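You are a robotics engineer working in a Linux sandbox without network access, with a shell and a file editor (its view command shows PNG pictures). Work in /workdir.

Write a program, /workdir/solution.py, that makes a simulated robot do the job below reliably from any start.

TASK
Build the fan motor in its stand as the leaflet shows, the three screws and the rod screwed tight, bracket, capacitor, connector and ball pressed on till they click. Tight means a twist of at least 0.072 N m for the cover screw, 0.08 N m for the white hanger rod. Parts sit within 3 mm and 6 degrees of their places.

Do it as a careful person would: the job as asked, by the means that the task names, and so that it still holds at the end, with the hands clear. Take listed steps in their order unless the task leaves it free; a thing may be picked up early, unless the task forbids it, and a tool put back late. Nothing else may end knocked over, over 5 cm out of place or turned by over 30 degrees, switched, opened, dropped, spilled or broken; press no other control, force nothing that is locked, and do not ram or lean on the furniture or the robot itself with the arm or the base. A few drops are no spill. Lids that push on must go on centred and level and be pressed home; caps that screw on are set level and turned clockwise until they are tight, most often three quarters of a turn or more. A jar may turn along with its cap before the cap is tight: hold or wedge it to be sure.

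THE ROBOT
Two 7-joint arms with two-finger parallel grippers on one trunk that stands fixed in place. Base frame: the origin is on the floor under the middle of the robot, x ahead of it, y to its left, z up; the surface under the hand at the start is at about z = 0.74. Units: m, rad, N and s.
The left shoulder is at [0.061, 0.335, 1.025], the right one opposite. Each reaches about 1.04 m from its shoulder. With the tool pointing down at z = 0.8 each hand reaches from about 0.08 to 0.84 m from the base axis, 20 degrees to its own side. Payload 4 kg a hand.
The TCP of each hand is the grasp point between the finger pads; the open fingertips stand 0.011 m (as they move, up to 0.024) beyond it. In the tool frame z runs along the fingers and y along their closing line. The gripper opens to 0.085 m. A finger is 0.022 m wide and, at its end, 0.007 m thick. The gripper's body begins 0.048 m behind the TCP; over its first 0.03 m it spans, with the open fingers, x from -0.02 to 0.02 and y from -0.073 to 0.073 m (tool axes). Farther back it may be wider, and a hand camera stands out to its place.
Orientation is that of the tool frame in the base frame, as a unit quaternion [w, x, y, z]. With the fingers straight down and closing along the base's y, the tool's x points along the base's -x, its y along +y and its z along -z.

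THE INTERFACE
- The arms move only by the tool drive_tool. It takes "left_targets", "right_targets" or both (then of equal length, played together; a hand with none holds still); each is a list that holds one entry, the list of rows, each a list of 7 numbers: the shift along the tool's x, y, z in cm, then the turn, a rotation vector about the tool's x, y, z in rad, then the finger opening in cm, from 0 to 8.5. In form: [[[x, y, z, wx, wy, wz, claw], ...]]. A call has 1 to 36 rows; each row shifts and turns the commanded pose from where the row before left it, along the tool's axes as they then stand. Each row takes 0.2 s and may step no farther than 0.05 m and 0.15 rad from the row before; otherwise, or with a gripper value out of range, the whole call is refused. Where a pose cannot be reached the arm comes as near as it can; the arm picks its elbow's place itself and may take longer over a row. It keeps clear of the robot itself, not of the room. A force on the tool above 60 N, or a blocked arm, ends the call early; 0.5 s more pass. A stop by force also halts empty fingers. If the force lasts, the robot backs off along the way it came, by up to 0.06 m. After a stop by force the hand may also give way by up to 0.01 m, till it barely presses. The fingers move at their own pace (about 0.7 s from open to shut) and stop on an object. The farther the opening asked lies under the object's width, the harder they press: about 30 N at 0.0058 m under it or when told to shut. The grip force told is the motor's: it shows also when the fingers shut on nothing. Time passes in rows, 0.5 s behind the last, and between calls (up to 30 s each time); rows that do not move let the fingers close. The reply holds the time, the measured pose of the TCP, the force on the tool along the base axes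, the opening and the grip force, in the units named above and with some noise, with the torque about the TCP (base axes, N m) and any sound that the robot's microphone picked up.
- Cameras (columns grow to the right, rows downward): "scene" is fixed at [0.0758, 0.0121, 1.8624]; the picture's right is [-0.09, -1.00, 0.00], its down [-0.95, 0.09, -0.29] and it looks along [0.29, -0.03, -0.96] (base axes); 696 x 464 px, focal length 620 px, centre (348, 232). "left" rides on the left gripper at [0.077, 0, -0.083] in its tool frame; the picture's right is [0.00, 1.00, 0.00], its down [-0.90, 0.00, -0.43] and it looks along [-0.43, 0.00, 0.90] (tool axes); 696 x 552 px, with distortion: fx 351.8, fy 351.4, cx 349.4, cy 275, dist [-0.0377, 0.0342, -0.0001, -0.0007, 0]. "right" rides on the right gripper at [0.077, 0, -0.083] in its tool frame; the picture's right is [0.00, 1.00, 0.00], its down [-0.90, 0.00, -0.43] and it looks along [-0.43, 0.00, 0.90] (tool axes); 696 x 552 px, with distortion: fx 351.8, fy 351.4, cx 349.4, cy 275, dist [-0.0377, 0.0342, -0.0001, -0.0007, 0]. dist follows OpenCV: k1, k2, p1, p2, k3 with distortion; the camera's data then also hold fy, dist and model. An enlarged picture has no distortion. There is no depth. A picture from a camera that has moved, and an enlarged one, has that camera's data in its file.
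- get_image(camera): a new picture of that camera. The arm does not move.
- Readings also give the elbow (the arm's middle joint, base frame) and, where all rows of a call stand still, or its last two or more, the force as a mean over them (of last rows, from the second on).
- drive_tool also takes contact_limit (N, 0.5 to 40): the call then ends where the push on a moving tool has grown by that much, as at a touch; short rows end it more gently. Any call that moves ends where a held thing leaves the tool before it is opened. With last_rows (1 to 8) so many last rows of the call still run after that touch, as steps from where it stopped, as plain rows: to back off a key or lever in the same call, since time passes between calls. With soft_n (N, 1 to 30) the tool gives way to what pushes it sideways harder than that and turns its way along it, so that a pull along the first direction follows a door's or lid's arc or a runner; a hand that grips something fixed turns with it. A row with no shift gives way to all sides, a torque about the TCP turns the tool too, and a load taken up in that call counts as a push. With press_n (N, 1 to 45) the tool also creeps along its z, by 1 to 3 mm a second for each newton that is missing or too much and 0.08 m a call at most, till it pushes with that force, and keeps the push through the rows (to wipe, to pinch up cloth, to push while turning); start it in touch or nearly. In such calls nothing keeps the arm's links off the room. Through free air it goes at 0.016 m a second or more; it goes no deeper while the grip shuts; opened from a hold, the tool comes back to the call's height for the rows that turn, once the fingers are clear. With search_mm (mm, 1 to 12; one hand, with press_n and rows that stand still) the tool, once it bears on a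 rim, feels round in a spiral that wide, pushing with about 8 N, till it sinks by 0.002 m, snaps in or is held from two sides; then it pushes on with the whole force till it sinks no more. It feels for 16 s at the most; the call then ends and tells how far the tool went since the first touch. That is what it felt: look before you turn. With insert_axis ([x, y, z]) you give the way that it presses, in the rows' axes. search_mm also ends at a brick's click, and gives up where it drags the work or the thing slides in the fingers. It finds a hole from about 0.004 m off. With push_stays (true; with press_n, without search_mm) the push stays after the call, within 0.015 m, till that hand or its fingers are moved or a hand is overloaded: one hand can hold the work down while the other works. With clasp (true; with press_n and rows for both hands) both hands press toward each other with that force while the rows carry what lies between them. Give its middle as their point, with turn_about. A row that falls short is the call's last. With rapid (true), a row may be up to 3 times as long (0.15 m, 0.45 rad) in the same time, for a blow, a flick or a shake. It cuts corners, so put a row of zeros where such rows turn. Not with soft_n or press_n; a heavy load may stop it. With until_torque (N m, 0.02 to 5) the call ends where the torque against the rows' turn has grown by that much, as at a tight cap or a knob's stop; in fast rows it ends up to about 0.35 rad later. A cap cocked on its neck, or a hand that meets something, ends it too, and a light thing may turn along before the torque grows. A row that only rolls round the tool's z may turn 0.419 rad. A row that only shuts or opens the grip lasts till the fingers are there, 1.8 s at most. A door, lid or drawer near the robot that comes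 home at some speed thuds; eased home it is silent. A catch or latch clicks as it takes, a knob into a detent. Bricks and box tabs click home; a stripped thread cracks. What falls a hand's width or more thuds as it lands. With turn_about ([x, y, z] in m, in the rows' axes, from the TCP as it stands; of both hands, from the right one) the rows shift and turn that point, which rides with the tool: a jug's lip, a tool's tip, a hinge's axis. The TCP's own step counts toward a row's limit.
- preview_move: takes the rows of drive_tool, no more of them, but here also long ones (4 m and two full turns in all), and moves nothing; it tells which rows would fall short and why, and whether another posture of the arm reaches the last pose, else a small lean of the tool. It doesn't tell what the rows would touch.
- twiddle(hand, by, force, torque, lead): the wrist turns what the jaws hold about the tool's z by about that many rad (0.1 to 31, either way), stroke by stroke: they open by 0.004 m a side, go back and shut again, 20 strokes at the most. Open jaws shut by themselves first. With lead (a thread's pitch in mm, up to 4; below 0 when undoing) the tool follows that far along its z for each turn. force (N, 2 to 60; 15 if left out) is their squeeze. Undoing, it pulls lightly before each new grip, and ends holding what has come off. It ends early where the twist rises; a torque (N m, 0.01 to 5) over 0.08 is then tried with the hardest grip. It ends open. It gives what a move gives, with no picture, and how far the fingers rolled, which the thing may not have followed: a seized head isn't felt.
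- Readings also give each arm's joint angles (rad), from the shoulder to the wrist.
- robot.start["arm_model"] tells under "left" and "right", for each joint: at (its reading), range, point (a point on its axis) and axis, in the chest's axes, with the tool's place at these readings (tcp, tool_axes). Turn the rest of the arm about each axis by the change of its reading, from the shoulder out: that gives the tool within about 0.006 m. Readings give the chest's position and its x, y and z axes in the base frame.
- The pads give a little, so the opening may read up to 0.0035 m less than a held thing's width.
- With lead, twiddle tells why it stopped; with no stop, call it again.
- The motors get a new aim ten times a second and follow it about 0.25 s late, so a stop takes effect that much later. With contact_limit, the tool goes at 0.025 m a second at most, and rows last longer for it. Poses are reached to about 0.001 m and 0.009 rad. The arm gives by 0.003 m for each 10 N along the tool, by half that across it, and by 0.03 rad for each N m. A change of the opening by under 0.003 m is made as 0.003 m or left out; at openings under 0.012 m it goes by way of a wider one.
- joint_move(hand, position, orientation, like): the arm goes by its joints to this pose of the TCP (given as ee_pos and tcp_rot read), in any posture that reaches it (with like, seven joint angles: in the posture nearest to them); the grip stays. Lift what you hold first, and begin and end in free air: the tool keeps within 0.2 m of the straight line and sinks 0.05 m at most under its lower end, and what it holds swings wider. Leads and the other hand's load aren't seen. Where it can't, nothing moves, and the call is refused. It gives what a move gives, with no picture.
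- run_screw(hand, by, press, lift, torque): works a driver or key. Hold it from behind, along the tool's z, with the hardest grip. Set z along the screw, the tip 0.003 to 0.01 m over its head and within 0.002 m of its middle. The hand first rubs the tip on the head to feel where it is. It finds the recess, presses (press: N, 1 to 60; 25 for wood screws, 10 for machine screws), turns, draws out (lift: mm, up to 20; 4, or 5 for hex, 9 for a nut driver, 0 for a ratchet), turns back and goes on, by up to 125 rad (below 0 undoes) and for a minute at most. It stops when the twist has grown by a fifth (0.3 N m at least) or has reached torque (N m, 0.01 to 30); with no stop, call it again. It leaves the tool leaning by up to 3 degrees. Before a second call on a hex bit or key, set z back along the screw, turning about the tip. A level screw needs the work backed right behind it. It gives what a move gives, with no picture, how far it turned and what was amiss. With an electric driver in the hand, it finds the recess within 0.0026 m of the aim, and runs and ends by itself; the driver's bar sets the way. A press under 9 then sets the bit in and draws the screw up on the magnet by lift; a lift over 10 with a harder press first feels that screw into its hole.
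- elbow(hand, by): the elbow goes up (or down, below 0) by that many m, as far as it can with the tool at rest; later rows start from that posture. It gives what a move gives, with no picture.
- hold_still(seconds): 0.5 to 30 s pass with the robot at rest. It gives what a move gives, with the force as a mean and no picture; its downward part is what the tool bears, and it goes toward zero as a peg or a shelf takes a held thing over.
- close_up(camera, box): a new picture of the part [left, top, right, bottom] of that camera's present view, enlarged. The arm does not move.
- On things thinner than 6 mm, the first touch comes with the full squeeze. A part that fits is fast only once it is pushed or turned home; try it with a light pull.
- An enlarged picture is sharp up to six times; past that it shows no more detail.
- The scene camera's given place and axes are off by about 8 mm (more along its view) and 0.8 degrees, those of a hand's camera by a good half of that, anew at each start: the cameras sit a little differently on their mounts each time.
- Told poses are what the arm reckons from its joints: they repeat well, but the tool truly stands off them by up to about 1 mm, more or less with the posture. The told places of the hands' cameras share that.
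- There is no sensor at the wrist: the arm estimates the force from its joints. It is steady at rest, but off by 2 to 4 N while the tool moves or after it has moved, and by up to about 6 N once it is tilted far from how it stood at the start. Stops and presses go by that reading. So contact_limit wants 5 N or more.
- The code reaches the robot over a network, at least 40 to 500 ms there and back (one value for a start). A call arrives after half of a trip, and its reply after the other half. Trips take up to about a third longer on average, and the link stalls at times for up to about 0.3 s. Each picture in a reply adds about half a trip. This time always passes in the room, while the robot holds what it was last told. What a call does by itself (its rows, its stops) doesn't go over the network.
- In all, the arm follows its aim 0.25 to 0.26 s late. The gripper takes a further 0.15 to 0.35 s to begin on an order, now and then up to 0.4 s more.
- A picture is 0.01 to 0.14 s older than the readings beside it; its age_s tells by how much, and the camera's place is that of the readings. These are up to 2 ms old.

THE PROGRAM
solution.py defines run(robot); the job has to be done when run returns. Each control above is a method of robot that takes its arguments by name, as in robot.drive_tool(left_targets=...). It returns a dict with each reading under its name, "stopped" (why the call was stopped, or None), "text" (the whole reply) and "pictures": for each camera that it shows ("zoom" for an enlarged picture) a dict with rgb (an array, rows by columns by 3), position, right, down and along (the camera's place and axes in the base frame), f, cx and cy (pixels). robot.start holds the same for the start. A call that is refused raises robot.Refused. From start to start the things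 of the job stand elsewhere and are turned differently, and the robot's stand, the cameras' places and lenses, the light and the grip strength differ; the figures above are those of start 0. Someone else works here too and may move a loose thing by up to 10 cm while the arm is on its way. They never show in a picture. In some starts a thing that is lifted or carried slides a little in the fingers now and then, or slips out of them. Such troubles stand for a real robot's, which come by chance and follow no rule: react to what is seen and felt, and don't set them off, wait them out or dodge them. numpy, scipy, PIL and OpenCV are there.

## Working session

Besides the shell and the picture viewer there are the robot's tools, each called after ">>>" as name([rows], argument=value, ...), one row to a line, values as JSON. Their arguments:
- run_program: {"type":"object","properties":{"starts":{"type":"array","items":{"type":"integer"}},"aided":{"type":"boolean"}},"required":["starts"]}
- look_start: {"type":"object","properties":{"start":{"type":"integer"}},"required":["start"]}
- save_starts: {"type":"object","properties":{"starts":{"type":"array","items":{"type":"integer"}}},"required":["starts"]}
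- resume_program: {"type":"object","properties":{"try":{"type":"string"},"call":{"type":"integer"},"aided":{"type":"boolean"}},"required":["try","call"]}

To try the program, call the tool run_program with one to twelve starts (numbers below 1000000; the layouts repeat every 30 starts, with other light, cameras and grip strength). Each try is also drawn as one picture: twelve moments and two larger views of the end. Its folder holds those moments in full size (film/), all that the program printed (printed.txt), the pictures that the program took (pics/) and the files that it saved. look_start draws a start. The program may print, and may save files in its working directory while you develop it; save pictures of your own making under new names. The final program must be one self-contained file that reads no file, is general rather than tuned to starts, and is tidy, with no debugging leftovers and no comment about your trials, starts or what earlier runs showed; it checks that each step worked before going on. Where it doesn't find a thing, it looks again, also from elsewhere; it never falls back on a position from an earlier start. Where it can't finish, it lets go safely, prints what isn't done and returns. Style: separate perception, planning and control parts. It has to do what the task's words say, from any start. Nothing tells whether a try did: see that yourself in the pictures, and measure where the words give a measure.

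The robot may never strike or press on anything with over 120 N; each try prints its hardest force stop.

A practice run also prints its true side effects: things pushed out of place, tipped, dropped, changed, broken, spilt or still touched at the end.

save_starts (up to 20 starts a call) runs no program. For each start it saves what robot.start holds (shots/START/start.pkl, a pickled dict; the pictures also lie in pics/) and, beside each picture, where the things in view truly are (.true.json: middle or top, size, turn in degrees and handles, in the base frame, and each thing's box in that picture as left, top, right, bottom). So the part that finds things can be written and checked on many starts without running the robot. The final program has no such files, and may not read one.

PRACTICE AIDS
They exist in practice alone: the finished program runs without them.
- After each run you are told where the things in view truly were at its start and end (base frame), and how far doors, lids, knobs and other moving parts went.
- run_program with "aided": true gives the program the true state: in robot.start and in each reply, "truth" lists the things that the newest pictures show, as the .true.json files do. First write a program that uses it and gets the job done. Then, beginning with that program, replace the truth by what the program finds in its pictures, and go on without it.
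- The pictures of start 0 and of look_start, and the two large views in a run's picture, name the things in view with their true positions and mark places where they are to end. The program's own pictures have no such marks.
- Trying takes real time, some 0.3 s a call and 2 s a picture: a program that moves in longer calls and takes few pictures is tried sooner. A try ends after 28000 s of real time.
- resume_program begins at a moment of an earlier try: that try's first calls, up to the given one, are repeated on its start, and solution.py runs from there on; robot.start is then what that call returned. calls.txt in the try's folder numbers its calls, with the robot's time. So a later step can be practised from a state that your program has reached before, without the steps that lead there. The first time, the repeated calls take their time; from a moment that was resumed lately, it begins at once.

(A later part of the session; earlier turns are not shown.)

```bash
cd /workdir; cat src/b_solids.py src/c_parts.py
```

```text
# ======================================================================================
# Shapes: solids to keep clear of, edges and colours to look for (figures in mm)
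# ======================================================================================

class Turned:
    """A solid of revolution about its z axis, given by its outline as (radius, height)."""

    CELL = 0.25 * MM
    STRIDES = (np.cumsum(np.minimum(0.3 * 1.35 ** np.arange(45), 6)) + 0.5) * MM

    def __init__(self, *outline, spacing=5):
        outline = np.array(outline, float) * MM
        self.low, self.high = np.array([0, outline[:, 1].min() - 2 * MM]), outline.max(0)
        cells = (outline - self.low) / self.CELL
        inside = np.zeros(cells.max(0).astype(int)[::-1] + 9, np.uint8)
        cv2.fillPoly(inside, [np.round(cells).astype(np.int32)], 1)
        self.table = (ndimage.distance_transform_edt(1 - inside) - ndimage.distance_transform_edt(inside)).T
        self.table = (self.table + inside.T) * self.CELL
        self.skin = np.vstack([ring_points(r, z, spacing * MM) for r, z in along(outline, spacing * MM)])
        self.box = Block(*np.array([[-self.high[0], self.high[0]]] * 2 + [[self.low[1], self.high[1]]]) / MM, spacing=500)

    def distance(self, points):
        cells = np.stack([np.hypot(points[..., 0], points[..., 1]), points[..., 2] - self.low[1]], -1) / self.CELL
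        near = np.clip(np.round(cells), 0, np.array(self.table.shape) - 1).astype(int)
        beyond = np.maximum(np.abs(cells - near) - 0.5, 0) * self.CELL
        here = self.table[near[..., 0], near[..., 1]]
        return np.where(here > 0, np.hypot(here, length(beyond)), here)

    def crossed(self, starts, directions, ends):
        """Which of the rays pass through it before they end."""
        enters, leaves = self.box.passage(starts, directions)
        ray, stride = np.nonzero((self.STRIDES > enters[:, None]) & (self.STRIDES < np.minimum(leaves, ends)[:, None]))
        inside = self.distance(starts[ray] + directions[ray] * self.STRIDES[stride, None]) < -0.2 * MM
        return np.bincount(ray[inside], minlength=len(starts)) > 0


class Block:
    """A box, given by its spans along x, y and z."""

    def __init__(self, *spans, at=Pose(), spacing=5):
        spans = np.sort(np.array(spans, float)) * MM
        self.inverse, self.half = at.inv().shifted(-spans.mean(1)), np.ptp(spans, axis=1) / 2
        counts = np.ceil(2 * self.half / (spacing * MM)).astype(int) + 1
        cells = np.stack(np.meshgrid(*(np.linspace(-1, 1, n) for n in counts)), -1).reshape(-1, 3)
        self.skin = at @ (spans.mean(1) + self.half * cells[np.abs(cells).max(1) == 1])

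    def distance(self, points):
        out = np.abs(self.inverse @ points) - self.half
        return length(np.maximum(out, 0)) + np.minimum(largest(out), 0)

    def passage(self, starts, directions, inset=0.0):
        """How far along each ray it enters and leaves."""
        pace = 1 / (directions @ self.inverse.R.T + 1e-12)
        middle, half = -(self.inverse @ starts) * pace, (self.half - inset) * np.abs(pace)
        return largest(middle - half), -largest(-middle - half)

    def crossed(self, starts, directions, ends):
        enters, leaves = self.passage(starts, directions, 0.45 * MM)
        return np.maximum(enters, 0.8 * MM) < np.minimum(leaves, ends)


def tube(bore, radius, bottom, top):
    return Turned((bore, bottom), (radius, bottom), (radius, top), (bore, top))


def along(corners, spacing):
    """Points along a polyline."""
    return np.vstack([np.linspace(a, b, int(length(b - a) / spacing) + 2)
                      for a, b in zip(corners[:-1], corners[1:])])


def ring_points(radius, height, spacing):
    count = int(max(8, 2 * np.pi * radius / spacing))
    angles = (np.arange(count) + 0.5) * 2 * np.pi / count
    return np.c_[radius * np.cos(angles), radius * np.sin(angles), np.full(count, height)]


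def circle(radius, height, x=0, y=0):
    """An edge, as rows of point and direction."""
    points = ring_points(radius * MM, height * MM, np.sqrt(radius) * 0.4 * MM)
    return np.c_[points + np.array([x, y, 0]) * MM, unit(np.cross(Z, points))]


def segment(start, end):
    start, end = np.array(start) * MM, np.array(end) * MM
    points = np.linspace(start, end, int(2.5 * np.sqrt(length(end - start) / MM)) + 2)[1:-1]
    return np.c_[points, np.tile(unit(end - start), (len(points), 1))]


def frame(xs, ys, height):
    corners = [(xs[0], ys[0], height), (xs[1], ys[0], height), (xs[1], ys[1], height), (xs[0], ys[1], height)]
    return np.vstack([segment(corners[k - 1], corners[k]) for k in range(4)])


def box_edges(half_x, half_y, bottom, top):
    posts = [segment((i * half_x, j * half_y, bottom), (i * half_x, j * half_y, top)) for i in (-1, 1) for j in (-1, 1)]
    return np.vstack([frame((-half_x, half_x), (-half_y, half_y), z) for z in (bottom, top)] + posts)


def thrice(edges):
    """Edges repeated at the three ears."""
    return np.vstack([(edges.reshape(-1, 3) @ turn(Z * angle).T).reshape(-1, 6) for angle in EAR_ANGLES])


def band(height, *radii):
    return np.vstack([ring_points(r * MM, height * MM, r * MM * 0.4) for r in radii])


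def spots(xs, ys, zs):
    return np.array(list(itertools.product(xs, ys, zs)), float) * MM


class Shape:
    """What a thing is like. Paints are (colour, whether it shows, where), from above and from below; limbs are
    the round walls (radius, height, radius, height) whose outline depends on where they are seen from."""

    def __init__(self, name, solids, edges=(), limbs=(), paints=(), underside=(), turns=0, lies=(Pose(),), leans=0,
                 cues=(1, 0.5)):
        self.name, self.solids, self.limbs, self.paints, self.underside = name, solids, limbs, paints, underside
        self.edges = np.vstack([np.zeros((0, 6)), *edges])
        self.turns = turns      # how often it looks the same in a full turn; 0 for a round thing
        self.lies = lies        # how it may rest on a level top at height 0
        self.leans = leans * DEG    # how it typically leans when it has not come to rest flat
        self.cues = cues        # how much its edges and its paints count in telling it
        self.skin = np.vstack([solid.skin for solid in solids])
        self.middle = np.array([0, 0, (self.skin[:, 2].min() + self.skin[:, 2].max()) / 2])
        self.size = length(self.skin - self.middle).max()

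    def distance(self, points):
        return np.min([solid.distance(points) for solid in self.solids], axis=0)

    def hides(self, points, eye):
        """Which of the points this shape hides from the eye."""
        directions, ends = unit(eye - points), length(eye - points) - 40 * MM
        if not np.any(length(np.cross(self.middle - points, directions)) < self.size):
            return np.zeros(len(points), bool)
        return np.any([solid.crossed(points, directions, ends) for solid in self.solids], axis=0)

    def coat(self, pose):
        """The paints by which it is known in a pose. A thing that has fallen over shows its first colour along
        its axis, or beside the print on a flat face, and none of that round its outline."""
        if len(self.lies) == 1 or pose.tilt < 1:
            return self.paints
        if self.underside and pose.tilt > np.pi - 1:
            return self.underside
        side, top = unit(np.cross(pose.R[2], Z)), 2 * self.middle[2]
        heights = np.linspace(0.1, 0.9, 6) * top
        halves = np.outer([np.abs(self.skin[np.abs(self.skin[:, 2] - z) < 3 * MM] @ side).max() for z in heights], side)
        axis, colour, spread = np.outer(heights, Z), self.paints[0][0], 0.86 if self.turns else 0.4
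        return [(colour, True, np.vstack([axis - spread * halves, axis + spread * halves])),
                (colour, False, np.vstack([axis + k * (halves + 3 * MM * side) for k in (-1, 1)])),
                (colour, False, np.array([-4 * MM * Z, (top + 4 * MM) * Z]))]

    def detail(self, point, radius):
        """The same shape with only the edges near a point."""
        shape = copy.copy(self)
        shape.edges, shape.limbs = self.edges[length(self.edges[:, :3] - point) < radius], ()
        return shape

    def outline(self, eye):
        """The edges that can be seen from the eye."""
        edges = [self.edges]
        for r0, z0, r1, z1 in self.limbs:
            facing = (r0 * MM + (r1 - r0) / (z1 - z0) * (eye[2] - z0 * MM)) / max(np.hypot(*eye[:2]), MM)
            if abs(facing) < 0.8:
                for angle in bearing_of(eye) + np.arccos(facing) * np.array([-1, 1]):
                    edges.append(segment(heading(angle) * r0 + Z * z0, heading(angle) * r1 + Z * z1))
        edges = np.vstack(edges)
        end_on = np.abs(np.sum(unit(eye - edges[:, :3]) * edges[:, 3:], axis=1)) > 0.96
        return edges[~end_on & ~self.hides(edges[:, :3], eye)]


UPRIGHT, FALLEN, OVERTURNED = 'upright', 'fallen', 'overturned'


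class Thing:
    """A shape at a place."""

    def __init__(self, shape, pose, quality=1.0):
        self.shape, self.pose, self.quality = shape, pose, quality
        self.middle = pose @ shape.middle

    def skin(self):
        return self.pose @ self.shape.skin

    def distance(self, points):
        return self.shape.distance(self.pose.inv() @ points)

    def hides(self, points, eye):
        inverse = self.pose.inv()
        return self.shape.hides(inverse @ points, inverse @ eye)

    def lie(self):
        """The way to rest that it is nearest to."""
        if self.shape.turns:
            return max(self.shape.lies, key=lambda lie: lie.R[2] @ self.pose.R[2])
        return min(self.shape.lies, key=lambda lie: abs(lie.tilt - self.pose.tilt))

    @property
    def stance(self):
        return (UPRIGHT, FALLEN, OVERTURNED)[round(self.lie.tilt / (np.pi / 2))]

    @property
    def footing(self):
        """The frame in which it rests in that way: on the floor, if it does not lean."""
        up = self.pose.R[2]
        spin = 0 if self.shape.turns or self.stance != FALLEN else bearing_of(up) - bearing_of(self.lie.R[2])
        return self.pose @ upright((0, 0, 0), spin) @ self.lie.inv()


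EAR_ANGLES = np.array([0, 120, 240]) * DEG
EAR_RADIUS, EAR_WIDTH = 78 * MM, 16 * MM
BENCH_TOP = 0.74            # roughly; the stand is felt for the true heights
PLATE_HEIGHT, BOARD_HEIGHT, RIM_HEIGHT = 12 * MM, 8 * MM, 41 * MM


def ears(bottom, top):
    return [Block((66, 86.4), (-8, 8), (bottom, top), at=upright((0, 0, 0), angle)) for angle in EAR_ANGLES]


def ear_edges(hole, height):
    sides = [segment((68, y, height), (82, y, height)) for y in (-8, 8)]
    return thrice(np.vstack([circle(hole, height, x=78)] + sides))


def lying(axis, angle, height, middle):
    """A way to rest: turned over about an axis, with its middle (mm up its own z) at that height."""
    R = turn(axis * angle * DEG)
    return Pose((height * Z - R @ Z * middle) * MM, R)


def pocket(near, far, half):
    walls = [((-half - 2, half + 2), (y, y + 2 * np.sign(y - other))) for y, other in ((near, far), (far, near))]
    walls += [((x, x + 2 * np.sign(x)), (near, far)) for x in (-half, half)]
    return [Block(xs, ys, (0, 9)) for xs, ys in walls]


LOWER_COVER = Shape(
    'lower cover',
    [Turned((0, -29), (68, -29), (68, 0), (63.1, 0), (63.1, -7), (55, -7), (44, -24), (22, -24), (22, -16),
            (18.7, -16), (18.7, -24), (0, -24)), Block((-95, 95), (-95, 95), (-41, -29))] + ears(-29, 0),
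    edges=[circle(68, 0), circle(63.1, 0), ear_edges(2.06, 0)],
    paints=[('light', True, band(0, 65.5)), ('light', True, band(-24, 10, 33)), ('light', False, band(-29, 92))],
    turns=3, lies=[Pose(Z * RIM_HEIGHT)])

BEARING = Shape(
    'bearing', [tube(7.5, 17.5, 0, 11)],
    edges=[circle(14.85, 11), circle(10.3, 11)],
    paints=[('blue', True, band(11, 12.7)), ('blue', False, band(11, 5, 20))], leans=20)

RING = Shape(
    'rotor ring', [tube(51, 62, 0, 14)],
    edges=[circle(61.5, 13.8), circle(51.1, 13.8)],
    paints=[('pale', True, band(14, 56.5)), ('pale', False, band(14, 25, 42))], leans=6)

STATOR = Shape(
    'stator', [Turned((0, 0), (7.4, 0), (7.4, 8), (50, 8), (50, 26.4), (45, 30), (10, 30), (10, 33), (7.4, 33),
                      (7.4, 101), (6, 104), (0, 104))],
    edges=[circle(49.7, 26.4), circle(18, 30.4), circle(6, 104)], limbs=[(7.4, 36, 7.4, 100)],
    paints=[('copper', True, band(29, 24, 39)), ('copper', False, band(29, 14, 58)), ('pale', True, band(30, 14))],
    leans=29)

SPACER = Shape(
    'spacer', [tube(7.5, 10.8, 0, 10)],
    edges=[circle(10.55, 9.8), circle(7.75, 9.8), circle(10.7, 0.4)], limbs=[(10.75, 0.5, 10.75, 9.5)],
    paints=[('brass', True, band(10, 9.2)), ('brass', False, band(5, 17))],
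    lies=[Pose(), lying(Y, 90, 10.8, 5)], leans=30)

UPPER_COVER = Shape(
    'upper cover', [Turned((11.3, 0), (67.7, 0), (67.7, 10.2), (62, 13.5), (46, 19.6), (22.5, 24), (22.5, 36.6),
                           (11.3, 36.6))] + ears(0, 10.3),
    edges=[circle(67.45, 10.2), circle(45.8, 19.6), circle(39.8, 20.6), circle(11.3, 36.6), ear_edges(2.7, 10.3)],
    paints=[('pale', True, band(16, 55, 32)), ('brass', True, band(20, 43)), ('pale', False, band(10, 80))],
    turns=3, leans=6)

SCREW = Shape(
    'screw', [Turned((0, 0), (1.9, 0), (2.3, 0.6), (2.3, 15), (4.4, 15), (4.4, 18.2), (3.6, 20), (0, 20))],
    edges=[circle(4.35, 15), circle(3.6, 20), circle(1.9, 0)], limbs=[(2.3, 1, 2.3, 15), (4.35, 15, 4.35, 18.4)],
    paints=[('steel', True, spots([0], [0], [2, 5, 8, 11, 14])), ('steel', True, band(17.5, 1.5)),
            ('steel', False, band(8, 8))],
    lies=[lying(Y, 81, 3.3, 10), Pose()], cues=(0.35, 2.5))

COLLAR = Shape(
    'collar', [tube(7.8, 10.8, 0, 18)],
    edges=[circle(10.65, 17.8), circle(8.1, 17.8), circle(10.7, 0.4)], limbs=[(10.75, 0.5, 10.75, 17.5)],
    paints=[('black', True, band(18, 9.2)), ('black', False, band(9, 19))],
    lies=[Pose(), lying(Y, 90, 10.8, 9)], leans=20)

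BRACKET = Shape(
    'bracket', [Block((-20, 20), (-38, 38), (0, 3)), tube(7.5, 11, 0, 14)] + pocket(17, 35, 17.6)
    + pocket(-17.5, -35, 14.6),
    edges=[circle(10.8, 14), circle(8.05, 14), frame((-19.7, 19.7), (-38, 38), 3.4), frame((-17.6, 17.6), (17, 35), 9),
           frame((-14.6, 14.6), (-35, -17.5), 9), frame((-19.7, 19.7), (-38, 38), 0), circle(7.8, 0)],
    paints=[('lime', True, spots([-15, 15], [-10, 0, 10], [3])), ('lime', True, spots([-8, 8], [-26, 26], [3])),
            ('lime', False, band(3, 48))],
    underside=[('lime', True, spots([-15, 15], [-32, -16, 0, 16, 32], [0])), ('lime', False, band(0, 48))],
    turns=1, lies=[Pose(), lying(X, 180, 7, 7)], leans=12)

CAPACITOR = Shape(
    'capacitor', [Block((-17, 17), (-8, 8), (0, 26))],
    edges=[box_edges(16.8, 7.8, 0.3, 25.6)],
    paints=[('black', True, spots([-14, -7, 0, 7, 14], [-5, 5], [26])), ('black', False, spots([-25], [0], [8, 13, 18])),
            ('black', False, spots([25], [0], [8, 13, 18]))],
    turns=2, lies=[Pose(), lying(X, 90, 8, 13)], leans=20)

CONNECTOR = Shape(
    'connector', [Block((-14, 14), (-8, 8), (0, 18))],
    edges=[box_edges(13.8, 7.8, 0.3, 17.6)] + [circle(2.2, 18, x, y) for x in (-9, 0, 9) for y in (-4, 4)],
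    paints=[('blue', True, spots([-12.5, -4.5, 4.5, 12.5], [-5, 0, 5], [18])), ('blue', False, band(9, 24))],
    underside=[('blue', True, spots([x], [-4, 4], [0])) for x in (-9, 9)] + [('blue', False, band(9, 24))],
    turns=2, lies=[Pose(), lying(X, 90, 8, 9), lying(X, 180, 9, 9)], leans=20)

ROD = Shape(
    'rod', [Turned((7.5, 0), (14, 0), (14, 30), (10.9, 30), (10.9, 100), (9, 100), (9, 117), (7.9, 118), (0, 118),
                   (0, 25), (7.5, 25))],
    edges=[circle(7.9, 118), circle(10.9, 100), circle(14, 30), circle(14, 0)],
    limbs=[(10.9, 30, 10.9, 100), (14, 0, 14, 30)],
    paints=[('grey', True, band(height, radius)) for height, radius in ((118, 5), (60, 8), (10, 11))]
    + [('grey', False, np.vstack([band(118, 22), band(0, 28)]))],
    lies=[Pose(), lying(Y, 92.5, 12.7, 59)])

BELL = Shape(
    'bell', [Turned((53, 0), (55, 0), (55, 8), (48.9, 43.6), (40, 52), (16, 56), (16, 70), (11.1, 70), (11.1, 52),
                    (46, 43))],
    edges=[circle(15.9, 70), circle(11.25, 70), circle(55, 0.5)], limbs=[(55, 8, 48.9, 43.6)],
    paints=[('pale', True, band(52, 25, 40)), ('pale', False, band(0, 75)), ('pale', False, band(70, 6))])

BALL = Shape(
    'ball', [Turned((9.2, 0), (17, 0), (23.4, 12), (23.4, 22), (9.2, 22))],
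    edges=[circle(23.4, 22), circle(23.4, 12), circle(9.2, 22), circle(9.2, 0)],
    paints=[('black', True, band(22, 13, 20)), ('black', False, band(15, 32))],
    underside=[('black', True, np.vstack([band(0, 13), band(6, 20)])), ('black', False, band(15, 32))],
    lies=[Pose(), lying(X, 180, 11, 11)], leans=12)

STRIP = Shape(
    'screw strip', [Block((-12, 12), (-50, 50), (0, 7))],
    edges=[frame((-12, 12), (-50, 50), 7)] + [circle(2.8, 7, y=y) for y in (-35, 0, 35)],
    paints=[('brown', True, spots([-7, 7], ys, [7])) for ys in ([-47, -42], [42, 47])]
    + [('brown', False, spots([-20, 20], [-30, 0, 30], [0]))],
    turns=2)

DRIVER = Shape(
    'screwdriver', [Turned((0, -108), (3.5, -106), (3.5, 0), (12.5, 3), (12, 24), (16.3, 55), (17, 92), (10, 102), (0, 103)),
                    Block((2, 21), (-21, 21), (-76, -67)), Block((2, 21), (-21, 21), (50, 75))],
    edges=[circle(12, 24), circle(17, 80)], limbs=[(2.7, -90, 2.7, 0), (12.5, 4, 12, 24), (12, 24, 16.3, 55), (16.3, 55, 17, 90)],
    paints=[('brass', True, spots([0], [-5, 5], [8, 16, 96])), ('black', True, spots([0], [-7, 7], [40, 55, 70]))],
    lies=[lying(Y, 88, 20, 0)])

# Where the bench's top lies from the motor. The leaflet stands at its back, and a wall runs along its right end.
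BENCH_MIDDLE, BENCH_HALF = np.array([0.04, 0, 0]), np.array([0.255, 0.63, 0])
LEAFLET_PLACE, WALL_DISTANCE = Pose([0.195, 0.078, -RIM_HEIGHT]), 0.637
LEAFLET = Shape('leaflet', [Block((0, 60), (-215, 215), (0, 300), at=Pose(R=turn(Y * 25 * DEG)), spacing=20)])

FULL_OPENING = 85 * MM
CAMERA_ON_TOOL = Pose([0.077, 0, -0.083], np.array([[0, 1, 0], [-0.9028, 0, -0.43], [-0.43, 0, 0.9028]]).T)
WRIST = Turned((0, -360), (48, -360), (48, -76), (0, -76), spacing=25)
FOREARM = Shape('forearm', [Turned((0, -60), (70, -60), (70, 314), (0, 314), spacing=30)])
HAND_CAMERA = Block((30, 105), (-25, 25), (-125, -68), spacing=14)


def finger_length(opening):
    """How far the fingertips stand beyond the TCP."""
    return np.interp(opening / MM, [0, 14, 20, 30, 40, 55, 70, 85], [23.8, 24.1, 24, 23.4, 22.4, 19.9, 16.1, 11]) * MM


@functools.lru_cache(None)
def gripper_shape(opening_mm):
    half, tip = opening_mm / 2, finger_length(opening_mm * MM) / MM
    span = max(64, half + 31)
    solids = [WRIST, HAND_CAMERA, Block((-20, 20), (-span, span), (-76, -48), spacing=14)]
    for side in (-1, 1):
        solids += [Block((-11, 11), (side * half, side * (half + 7.5)), (tip - 9, tip), spacing=3),
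                   Block((-11, 11), (side * half, side * (half + 14.5)), (tip - 35, tip - 9), spacing=5.5),
                   Block((-20, 20), (side * (half + 6), side * (half + 31)), (tip - 58, tip - 35), spacing=10),
                   Block((-20, 20), (side * (half + 6), side * span), (-48, tip - 58), spacing=14)]
    return Shape('gripper', solids)


def gripper(tool, opening):
    return Thing(gripper_shape(round(opening / MM)), tool)
```

```bash
cd /workdir; cat src/d_perception.py
```

```text
# ======================================================================================
# Perception
# ======================================================================================

# Spans of log(red / green), log(blue / green) and log brightness against the picture's median.
COLOURS = {
    'light': ((-0.4, 0.4), (-0.4, 0.4), (0.05, 9)),
    'pale': ((-0.13, 0.08), (-0.14, 0.2), (-0.15, 9)),
    'grey': ((-0.13, 0.14), (-0.25, 0.2), (-0.7, 9)),
    'black': ((-0.13, 0.09), (-0.1, 0.22), (-9, -0.25)),
    'blue': ((-9, -0.1), (0.3, 9), (-9, 9)),
    'brass': ((0.0, 0.38), (-9, -0.48), (-9, 9)),
    'lime': ((-0.13, 0.1), (-0.6, 0.15), (-0.5, 9)),
    'copper': ((0.33, 9), (-9, 0), (-9, 9)),
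    'brown': ((0.12, 0.45), (-0.4, 0), (-9, -0.26)),
    'green': ((-0.4, -0.13), (-0.2, 0.1), (-0.7, 0.7)),
}
COLOUR_BLUR = 0.03, 0.05, 0.1
LEAST_QUALITY, FAIR_QUALITY, GOOD_QUALITY = 0.3, 0.5, 0.65

# How far a thing may be expected to be off, along and about x, y and z.
LOOSE = (5 * MM, 5 * MM, 5 * MM, 0.3, 0.3, 0.3)
LEVEL = (5 * MM, 5 * MM, 0.05 * MM, 0.001, 0.001, 0.3)
BUILT_IN = (MM, MM, 0.01 * MM, 0.0005, 0.0005, 0.02)
HELD = (MM, MM, 0.01 * MM, 0.0005, 0.0005, 0.0005)
SPOTTED = (3 * MM, 3 * MM, 3 * MM, 0.05, 0.05, 0.05)


class View:
    """An enlarged picture with the place of its camera."""

    def __init__(self, picture, camera_error=Pose(), white=np.ones(3), hands=()):
        axes = np.array([picture['right'], picture['down'], picture['along']]).T
        self.told = Pose(picture['position'], orthonormal(axes))
        self.camera = self.told @ camera_error
        self.focal, self.centre = picture['f'], np.array([picture['cx'], picture['cy']]) - 0.5
        self.rgb = cv2.GaussianBlur(picture['rgb'].astype(np.float32), (0, 0), 0.9)
        self.size = np.array(self.rgb.shape[1::-1])
        self.white, self.hands = white, hands
        self.explain([])

    def project(self, points):
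        seen = self.camera.inv() @ points
        return seen[..., :2] / np.maximum(seen[..., 2:], 0.01) * self.focal + self.centre

    def inside(self, pixels):
        u, v = pixels[..., 0], pixels[..., 1]
        return (u > 2) & (v > 2) & (u < self.size[0] - 3) & (v < self.size[1] - 3)

    def pixel_size(self, point):
        return (self.camera.inv() @ point)[2] / self.focal

    def ground(self, pixels, height):
        rays = np.c_[(pixels - self.centre) / self.focal, np.ones(len(pixels))] @ self.camera.R.T
        return self.camera.p + rays * (height - self.camera.p[2]) / np.minimum(rays[:, 2:], -0.3)

    def colour(self, name):
        """How much each pixel is of that colour, from 0 to 1. Steel is what is greyer than its surroundings."""
        if name not in self.maps:
            red, green, blue = cv2.split(np.log((self.rgb + 8) / np.float32(self.white)))
            if name == 'steel':
                chroma = np.hypot(red - green, blue - green)
                around = cv2.medianBlur(np.uint8(np.minimum(chroma, 1) * 255), 71) / np.float32(255)
                share = np.clip(0.5 + (0.65 * around - chroma) / 0.06, 0, 1)
            else:
                values = red - green, blue - green, green - np.median(green[::4, ::4])
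                share = np.prod([np.clip(0.5 + np.minimum(value - low, high - value) / (2 * blur), 0, 1)
                                 for value, (low, high), blur in zip(values, COLOURS[name], COLOUR_BLUR)], 0)
            self.maps[name] = share * self.unexplained
        return self.maps[name]

    def explain(self, things):
        """Takes note of things in the view: they hide edges, and their colours are not those of other things."""
        self.blinds = [thing for thing in [*things, *self.hands] if self.inside(self.project(thing.skin)).any()]
        self.maps, self.unexplained = {}, np.ones(self.rgb.shape[:2], np.uint8)
        for thing in self.blinds:
            if thing.shape is not STRIP and thing not in self.hands:
                pixels, radius = self.project(thing.skin), int(3.5 * MM * self.focal / length(thing.middle - self.camera.p))
                for pixel in pixels[self.inside(pixels)].astype(int).tolist():
                    cv2.circle(self.unexplained, pixel, radius, 0, -1)

    def grain(self, blur):
        """The direction of the edges near each pixel, as the cosine and sine of twice its angle."""
        blur = round(max(blur, 0.8), 1)
        if blur not in self.maps:
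            light = np.log(self.rgb + 30)
            dx, dy = cv2.Sobel(light, -1, 1, 0, scale=1 / 8), cv2.Sobel(light, -1, 0, 1, scale=1 / 8)
            xx, yy, xy = (cv2.GaussianBlur(product.sum(2), (0, 0), blur) for product in (dx * dx, dy * dy, dx * dy))
            self.maps[blur] = np.dstack([xx - yy, 2 * xy]) / (xx + yy + 0.025 ** 2)[..., None]
        return self.maps[blur]

    def project_shifted(self, points, shifts):
        seen = np.float32(self.camera.inv() @ points) + np.float32(shifts @ self.camera.R)[:, None]
        return seen[..., :2] * (np.float32(self.focal) / np.maximum(seen[..., 2:], 0.01)) + np.float32(self.centre)

    def paint_score(self, shape, pose, shifts=np.zeros((1, 3))):
        """How well the colours agree with a thing at each of the shifts, from 0 to 1."""
        scores = []
        for name, shows, points in shape.coat(pose):
            pixels = self.project_shifted(pose @ points, shifts)
            share = sample(self.colour(name), pixels)
            scores.append(((share if shows else 1 - share) * self.inside(pixels)).mean(1))
        return np.prod(scores, axis=0) ** (2 / max(len(scores), 2))

    def edge_score(self, shape, pose, shifts=np.zeros((1, 3)), slack=0.0):
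        """The share of a thing's edges that the picture bears out, at each of the shifts."""
        points, directions = self.outline(shape, pose)
        if len(points) < 8:
            return np.zeros(len(shifts))
        du, dv = unit(self.project(points + directions * 0.1 * MM) - self.project(points)).T
        pixels = self.project_shifted(points, shifts)
        grain = sample(self.grain(slack / self.pixel_size(pose.p)), pixels)
        agreement = grain[..., 0] * (dv * dv - du * du) - grain[..., 1] * 2 * du * dv
        return (np.maximum(agreement, 0) ** 2 * self.inside(pixels)).mean(1)

    def outline(self, shape, pose):
        """Points and directions of the edges that this view can show of a thing."""
        edges = shape.outline(pose.inv() @ self.camera.p)
        points, directions = pose @ edges[:, :3], edges[:, 3:] @ pose.R.T
        clear = np.ones(len(points), bool)
        for blind in self.blinds:
            clear &= ~blind.hides(points, self.camera.p)
        return points[clear], directions[clear]

    def edge_offsets(self, points, directions, reach):
        """How far from each point, across its edge, the picture shows an edge."""
        across = unit(np.cross(directions, points - self.camera.p))
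        pixel = self.pixel_size(points.mean(0))
        reach = max(reach / pixel, 2)
        steps = np.arange(-int(reach) - 2, int(reach) + 3)
        pixels = self.project(points[:, None] + across[:, None] * steps[:, None] * pixel)
        profile = sample(self.rgb, pixels)
        slope = length(profile[:, 2:] - profile[:, :-2]) / (profile.mean((1, 2))[:, None] + 30)
        before, here, after = slope[:, :-2], slope[:, 1:-1], slope[:, 2:]
        merit = ((here >= before) & (here > after)) * here * np.exp(-(steps[2:-2] / reach) ** 2)
        best = np.arange(len(points)), merit.argmax(1)
        fine = 0.5 * (before[best] - after[best]) / np.minimum(before[best] - 2 * here[best] + after[best], -1e-6)
        weight = np.clip(merit[best] / 0.1 - 0.3, 0, 1) * self.inside(pixels).all(1)
        return (steps[2:-2][best[1]] + np.clip(fine, -1, 1)) * pixel, across, weight


def sample(image, pixels):
    flat = np.float32(pixels).reshape(-1, 2)
    rows = np.resize(flat, (len(flat) // 1024 + 1, 1024, 2))
    values = cv2.remap(image, rows, None, cv2.INTER_LINEAR, borderMode=cv2.BORDER_REPLICATE)
    return values.reshape(-1, *image.shape[2:])[:len(flat)].reshape(pixels.shape[:-1] + image.shape[2:])


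def fit(shape, pose, views, reach=2 * MM, leeway=LOOSE, axes=np.eye(3)):
    """Moves a thing till its edges lie on those in the views. The leeway says how far it may be
    expected to shift along and to turn about the axes."""
    start, stiffness = pose, (0.3 * MM / np.array(leeway)) ** 2
    for reach in np.geomspace(reach, 0.3 * MM, 7):
        middle = pose @ shape.middle
        rows, offsets, weights = [np.zeros((0, 6))], [[]], [[]]
        for view in views:
            points, directions = view.outline(shape, pose)
            if len(points):
                offset, across, weight = view.edge_offsets(points, directions, reach)
                rows.append(np.c_[across @ axes, np.cross(points - middle, across) @ axes])
                offsets.append(offset)
                weights.append(weight)
        rows, offsets, weights = np.vstack(rows), np.concatenate(offsets), np.concatenate(weights)
        back = np.r_[(start @ shape.middle - middle) @ axes, turn_vector(start.R @ pose.R.T) @ axes]
        step = np.zeros(6)
        for _ in range(4):
            trust = weights / (1 + ((offsets - rows @ step) / (reach / 3)) ** 2)
            step = np.linalg.solve(rows.T @ (rows * trust[:, None]) + np.diag(stiffness),
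                                   rows.T @ (trust * offsets) + stiffness * back)
        pose = pose.turned(turn(axes @ step[3:]), middle).shifted(axes @ step[:3])
    return pose


def evidence(shape, pose, views):
    return np.mean([view.edge_score(shape, pose)[0] for view in views])


def quality(shape, pose, views):
    """How well the views bear a thing out by its edges and its paints, from 0 to 1."""
    def merit(view):
        shown = len(view.outline(shape, pose)[0]) / max(len(shape.outline(pose.inv() @ view.camera.p)), 1)
        edges, paints = np.r_[view.edge_score(shape, pose), view.paint_score(shape, pose)] ** shape.cues
        return shown ** 0.5 * edges * (0.1 + 0.9 * paints)

    return np.mean([merit(view) for view in views])


def grid(low, high, step):
    x, y = np.meshgrid(*(np.arange(low[k], high[k] + step / 2, step) for k in (0, 1)), indexing='ij')
    return np.c_[x.ravel(), y.ravel(), np.zeros(x.size)]


def cube(reach):
    return np.array(list(itertools.product(np.linspace(-reach, reach, 13), repeat=3)))


def sightings(view, shape, floor, most, near, lies=None):
    """The likeliest places of a shape that rests at the floor's height, near a point (with how far from it):
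    first by colour, then by edges."""
    corners = view.ground(view.size * np.array([[0, 0], [0, 1], [1, 0], [1, 1]]), floor)
    coarse, fine = np.clip(shape.size / 5, 2 * MM, 6 * MM), max(0.7 * MM, shape.size / 50)
    low, high = np.maximum(corners.min(0), near[0] - near[1]), np.minimum(corners.max(0), near[0] + near[1])
    places = grid(low, np.maximum(low, high), coarse) + Z * floor
    pixels, across = view.project(places), int(2.5 * shape.size / view.pixel_size(places.mean(0)))
    nearby = cv2.blur(view.colour(shape.paints[0][0]), (across, across))
    places = places[view.inside(pixels) & (sample(nearby, pixels) > 0.015)]
    nudges = grid(-coarse * np.ones(2), coarse * np.ones(2), fine)
    found = []
    for lie in (lies or shape.lies) if len(places) else ():
        period = 2 * np.pi if Thing(shape, lie).stance == FALLEN else 2 * np.pi / shape.turns if shape.turns else 0
        count = int(period * shape.size / (2 * coarse)) + 1
        yaws = np.arange(count) * period / count
        scores = np.array([view.paint_score(shape, upright((0, 0, 0), yaw) @ lie, places) for yaw in yaws])
        for _ in range(most):
            best = scores.max(0).argmax()
            place, fitness = places[best], scores[:, best].copy()
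            if fitness.max() < 0.25:
                break
            scores[:, length(places - place) < max(0.8 * shape.size, 3 * coarse)] = 0
            steps = int(coarse / fine) + 1 if period else 1
            trials = []
            for yaw in yaws[fitness >= 0.7 * fitness.max()]:
                for offset in ((np.arange(steps) + 0.5) / steps - 0.5) * period / count:
                    pose = upright(place, yaw + offset) @ lie
                    score = view.edge_score(shape, pose, nudges, fine / 2) + 0.3 * view.paint_score(shape, pose, nudges)
                    trials.append((score.max(), pose.shifted(nudges[score.argmax()])))
            found.append(max(trials, key=lambda trial: trial[0])[1])
    return found


def fitted(shape, start, views, reach, leeway=LOOSE, axes=np.eye(3)):
    pose = fit(shape, start, views, reach, leeway, axes)
    return Thing(shape, pose, quality(shape, pose, views))


def settle(shape, pose, views, bench):
    """Fits a loose thing: level on a board or on the bare bench, or leaning if that explains the views better."""
    pivot, footing = pose @ shape.coat(pose)[0][2].mean(0), Thing(shape, pose).footing
    sight = (pivot - views[0].camera.p) / (pivot - views[0].camera.p)[2]
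    flatten = swing(footing.axis, Z)
    level, footing = pose.turned(flatten, pivot), footing.turned(flatten, pivot)
    around = (pose @ shape.middle) * [1, 1, 0] + ring_points(shape.size + 3 * MM, bench, 2 * MM)
    bare = float(sample(views[0].colour('green'), views[0].project(around)).mean())
    floors = [bench + BOARD_HEIGHT] * (bare < 0.9) + [bench] * (bare > 0.2)
    best = finest(fitted(shape, level.shifted(sight * (floor - footing.p[2])), views, 2 * MM, LEVEL) for floor in floors)
    if shape.leans and 0.03 < best.quality < (0.8 if bare > 0.1 else 0.45):
        bearings = np.linspace(0, 2 * np.pi, max(8, int(shape.size / (3 * MM))), endpoint=False)
        starts = [pose] + [level.turned(turn(heading(bearing) * shape.leans), pivot) for bearing in bearings]
        tilted = finest(fitted(shape, start, views, max(2 * MM, shape.size / 20)) for start in starts)
        if tilted.quality > best.quality + 0.07:
            return tilted
    return best


def measure(thing, views, bench, others):
    """A loose thing as close views show it; if they do not bear it out well, the best match near its place.
    Clear edges bear out any thing but a screw, even where the light falsifies its colour."""
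    shape, floor, reach = thing.shape, bench + BOARD_HEIGHT, 20 * MM + thing.shape.size
    seen = [settle(shape, thing.pose, views, bench)]
    if seen[0].quality < 0.75:
        seen += [settle(shape, pose, views, bench) for view in views
                 for pose in sightings(view, shape, floor, 1 + (len(shape.lies) > 1), (thing.middle, reach))]
    believable = plausible if plausible(thing, others) else possible
    best = finest(match for match in seen if believable(match, others))
    if best and (best.quality > LEAST_QUALITY or (shape is not SCREW and evidence(shape, best.pose, views) > 0.55)):
        return best
    return None


def finest(things):
    return max(things, key=lambda thing: thing.quality, default=None)


def spot(shape, guess, views, reach, turns=()):
    """Finds a thing in mid-air or on other things. It is within reach of the guess, or of the guess after
    one of the turns."""
    shifts, trials = cube(reach), []
    for vector in [0 * Z, *turns]:
        pose = guess.turned(turn(vector), guess @ shape.middle)
        scores = sum(view.edge_score(shape, pose, shifts, reach / 12) for view in views)
        pose = fit(shape, pose.shifted(shifts[scores.argmax()]), views, reach / 5, SPOTTED)
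        trials.append(Thing(shape, pose, evidence(shape, pose, views) - 0.06 * bool(trials)))
    return finest(trials)


def swings(axis):
    """The turns that a thing may have made between the pads."""
    return [axis * angle * DEG for angle in (-24, -12, 12, 24)]


def perched(shape, guess, views):
    """Finds a part that rests on the motor or its stand, maybe askew."""
    return spot(shape, guess, views, 9 * MM, [heading(k * np.pi / 2) * min(0.25, 5 * MM / shape.size) for k in range(4)])


def reconciled(thing, own, side):
    """The two arms disagree a little on where things are. Gives both views, the one from the side shifted so
    that its line of sight to the thing meets the other's."""
    shifts, across = cube(3 * MM), unit(np.cross(own.camera.p - thing.middle, side.camera.p - thing.middle))
    here, there = (shifts[np.argmax(view.edge_score(thing.shape, thing.pose, shifts, 0.25 * MM) - 15 * length(shifts))]
                   for view in (own, side))
    side = copy.copy(side)
    side.camera = side.camera.shifted(across * np.clip((here - there) @ across, -2 * MM, 2 * MM))
    return [own, side]


def held_pose(thing, tool, views):
    """Where a thing is between the fingers. The first view, the hand's own, tells that best, but not whether the
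    thing has slid along the fingers or swung between them. A view from the side does, if it is by more than a little."""
    shape, pose = thing.shape, thing.pose
    seen = spot(shape, pose, reconciled(thing, *views) if len(views) > 1 else views, 3 * MM)
    if seen.quality < GOOD_QUALITY:
        seen = max(seen, spot(shape, pose, views, 7 * MM, swings(tool.R[:, 1])),
                   key=lambda trial: trial.quality + 0.04 * (trial is seen))
    if seen.quality < FAIR_QUALITY:
        drops = np.arange(13 * MM, thing.skin[:, 2].max() - tool.p[2] + finger_length(0), 13 * MM)
        seen = max([seen, *(spot(shape, pose.shifted(-Z * drop), views, 7 * MM) for drop in drops)],
                   key=lambda trial: trial.quality + 0.1 * (trial is seen))
    if len(views) > 1 and seen.quality > LEAST_QUALITY:
        swung, slid = seen.pose.R @ pose.R.T, (seen.middle - thing.middle) @ tool.R
        if length(turn_vector(swung)) * shape.size > 0.8 * MM:
            pose = pose.turned(swung, thing.middle)
        pose = pose.shifted(tool.R @ (slid * [1, 1, abs(slid[2]) > 1.2 * MM]))
    return fit(shape, pose, views[:1], 1.2 * MM, HELD, tool.R)


def turned_round(thing, views, sweep):
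    """Roughly where a part of the motor is that may have turned about its axis by up to the sweep."""
    shifts, step = grid(-2 * MM * np.ones(2), 2 * MM * np.ones(2), 0.5 * MM), 0.8 * MM / thing.shape.size
    trials = []
    for angle in np.arange(-int(sweep / step), int(sweep / step) + 1) * step:
        pose = thing.pose @ upright((0, 0, 0), angle)
        scores = np.mean([view.edge_score(thing.shape, pose, shifts, 0.3 * MM) for view in views], 0)
        scores -= 0.2 * abs(angle) + 5 * length(shifts)
        trials.append((scores.max(), pose.shifted(shifts[scores.argmax()])))
    return max(trials, key=lambda trial: trial[0])[1]


def screw_head(screw, view):
    """Where a screw in the motor is, seen from above."""
    shifts = grid(-2.5 * MM * np.ones(2), 2.5 * MM * np.ones(2), 0.25 * MM)
    start = screw.shifted(shifts[view.edge_score(SCREW, screw, shifts, 0.15 * MM).argmax()])
    return fit(SCREW, start, [view], 0.5 * MM, BUILT_IN)


def likeness(screw, before, after):
    """How alike two views from one place show the cross in a screw's head: near 1 if it has not turned."""
    top = screw.p + Z * 20 * MM
    disc = np.vstack([ring_points(radius * MM, 0, 0.15 * MM) for radius in np.arange(0.6, 2.5, 0.2)])
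    shifts = grid(-0.8 * MM * np.ones(2), 0.8 * MM * np.ones(2), 0.08 * MM)
    old = sample(before.rgb, before.project(top + disc)).mean(-1)
    new = sample(after.rgb, after.project_shifted(top + disc, shifts)).mean(-1)
    return np.max(unit(new - new.mean(1, keepdims=True)) @ unit(old - old.mean()))


def looks_seated(thing, views):
    """Whether the views bear a part out where it is to be, and not better higher up or askew."""
    free = fit(thing.shape, thing.pose, views)
    astray = abs(free.p[2] - thing.pose.p[2]) > 1.8 * MM or free.tilt > 5 * DEG
    there, elsewhere = (evidence(thing.shape, pose, views) for pose in (thing.pose, free))
    return there > LEAST_QUALITY and not (astray and elsewhere > there + 0.12)


def recognise(views, shapes, motor, known):
    """The things of these shapes that the views show on the bench, beside the known ones. Large things come
    first, so that no part of one is taken for a small thing."""
    found, bench, area = [], motor.p[2] - RIM_HEIGHT, (motor.p + BENCH_MIDDLE, BENCH_HALF)
    for shape in sorted(set(shapes), key=lambda shape: -shape.size):
        count, others, candidates, chosen = shapes.count(shape), [*known, *found], [], []
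        for view in views:
            view.explain(others)
        for lie in shape.lies:
            if len(chosen) == count and chosen[-1].quality > GOOD_QUALITY:
                break
            candidates += [settle(shape, pose, [view], bench) for view in views
                           for pose in sightings(view, shape, bench + BOARD_HEIGHT, count + 2, area, [lie])
                           if plausible(Thing(shape, pose), others)]
            chosen = []
            for thing in sorted(candidates, key=lambda thing: -thing.quality):
                if len(chosen) < count and thing.quality > LEAST_QUALITY and plausible(thing, others + chosen):
                    chosen.append(thing)
        found += chosen
    return found


def find_on_stand(views, shape, motor, known):
    """A thing that has fallen onto the stand or into the motor, in a list; or an empty list."""
    for view in views:
        view.explain([])
    floors = motor.p[2] + np.array([PLATE_HEIGHT - RIM_HEIGHT, -20 * MM, 0, 25 * MM, 55 * MM])
    guesses = [pose for view in views for floor in floors for pose in sightings(view, shape, floor, 2, (motor.p, 0.1))]
    guesses = sorted(guesses, key=lambda pose: -evidence(shape, pose, views))[:8]
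    things = [perched(shape, guess, views) for guess in guesses]
    alike, unlike = ([other for other in known if (other.shape is shape) == same] for same in (True, False))
    best = finest(thing for thing in things if plausible(thing, alike) and rests_on(thing, unlike))
    return [best] if best and best.quality > FAIR_QUALITY else []


def rests_on(thing, others):
    """Whether a thing touches the others without sinking into them."""
    gaps = np.min([other.distance(thing.skin) for other in others], axis=0)
    return gaps.min() < 3 * MM and (gaps < -1.5 * MM).mean() < 0.1


def possible(thing, others):
    return not any(clash(thing, other) for other in others)


def plausible(thing, others):
    """Whether a thing may well be where it seems to be. Many a speck looks like a standing screw, but
    a screw does not land on its tip."""
    if thing.shape is SCREW and thing.stance == UPRIGHT:
        if not any(other.shape is STRIP and other.distance(thing.pose.p) < 5 * MM for other in others):
            return False
    return possible(thing, others)


def clash(a, b):
    """Whether two things would take up the same room."""
    if a.shape is b.shape:
        return length(a.middle - b.middle) < 0.8 * a.shape.size
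    if {a.shape, b.shape} == {SCREW, STRIP} or length(a.middle - b.middle) > a.shape.size + b.shape.size:
        return False
    small, large = sorted((a, b), key=lambda thing: thing.shape.size)
    above = small.middle + Z * np.arange(0, 0.06, 3 * MM)[:, None]
    return large.distance(above).min() < 0 or (large.distance(small.skin) < -MM).mean() > 0.15


def right_way_up(thing, view):
    """The capacitor's larger line of print is the one nearer to its top."""
    if thing.shape is not CAPACITOR or thing.stance != FALLEN:
        return thing
    face = spots(np.arange(-13, 13, 0.25), [8], np.linspace(3, 23, 100))
    ink = sample(view.rgb[..., 1], view.project(thing.pose @ face)).reshape(-1, 100).std(0)
    rows = np.flatnonzero(ink > 0.5 * ink.max())
    if np.diff(rows, append=0).argmax() < len(rows) / 2:
        return thing
    return Thing(CAPACITOR, thing.pose.turned(turn(thing.pose.R[:, 1] * np.pi), thing.middle), thing.quality)


class Ground:
    """The top of the bench and of the boards near a thing: what does not show green is taken for a board."""

    def __init__(self, view, point, bench):
        self.bench, self.low = bench, point[:2] - 50 * MM
        cells = grid(self.low, self.low + 100 * MM, MM) + Z * (bench + BOARD_HEIGHT)
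        bare = sample(view.colour('green'), view.project(cells)).reshape(101, 101) > 0.5
        self.gap = np.pad(ndimage.distance_transform_edt(ndimage.median_filter(bare, 3)), 1) * MM

    def distance(self, points):
        gap = self.gap[tuple(np.clip(np.round((points[:, :2] - self.low) / MM).astype(int) + 1, 0, 102).T)]
        above = points[:, 2] - self.bench - BOARD_HEIGHT
        return np.minimum(np.where(gap > 0, np.hypot(gap, np.maximum(above, 0)), above), above + BOARD_HEIGHT)


class Level:
    """Level ground."""

    def __init__(self, height):
        self.height = height

    def distance(self, points):
        return points[:, 2] - self.height


def find_stand(view, bench, near=(0 * Z, np.inf)):
    """The lower cover, as a camera sees it that may sit some millimetres off its told place."""
    starts = [pose for guess in sightings(view, LOWER_COVER, bench, 2, near) for depth in range(-28, 29, 7)
              for pose in sightings(view, LOWER_COVER, bench + depth * MM, 1, (guess.p, 18 * MM))]
    stand = finest(fitted(LOWER_COVER, start, [view], 3 * MM, LOOSE[:3] + LEVEL[3:]) for start in starts)
    stand = stand and fitted(LOWER_COVER, stand.pose, [view], 1.2 * MM)
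    if stand is None or stand.quality < GOOD_QUALITY or stand.pose.tilt > 3.5 * DEG:
        return None
    return first_ear_ahead(stand.pose)


def first_ear_ahead(cover):
    """A cover's pose, with the ear that points away from the robot counted as its first."""
    return cover @ upright((0, 0, 0), wrap(cover.yaw, EAR_ANGLES[1]) - cover.yaw)


def calibrate(sights, rim=None):
    """How a camera sits off its told place, from its views and where the lower cover seems to be in them; where
    that cover is; and how far the views disagree. The height of the rim, if known, settles what they leave open."""
    views, stands = zip(*sights)
    marks = np.array([heading(angle) * EAR_RADIUS for angle in EAR_ANGLES])
    seen = [(view.camera.inv() @ stand) @ marks for view, stand in zip(views, stands)]

    def unpack(x):
        return Pose(x[:3], turn(x[3:6])), upright([x[6], x[7], rim or x[8]], x[9])

    def misses(x):
        error, cover = unpack(x)
        return np.concatenate([((view.told @ error) @ points - cover @ marks).ravel()
                               for view, points in zip(views, seen)] + [x[:3] * 0.02, x[3:6] * 0.04])

    result = least_squares(misses, np.r_[np.zeros(6), stands[0].p, stands[0].yaw], x_scale=MM)
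    return *unpack(result.x), np.abs(result.fun[:-6]).max()


def white_of(sights):
    """The colour that white has in a camera's pictures, from the lower cover's rim where it does not glare."""
    rim = np.vstack([sample(view.rgb, view.project(stand @ band(0, 65.5))) for view, stand in sights])
    rim = np.median(rim[largest(rim) <= max(245, np.percentile(largest(rim), 20))], 0)
    return rim / rim[1]
```

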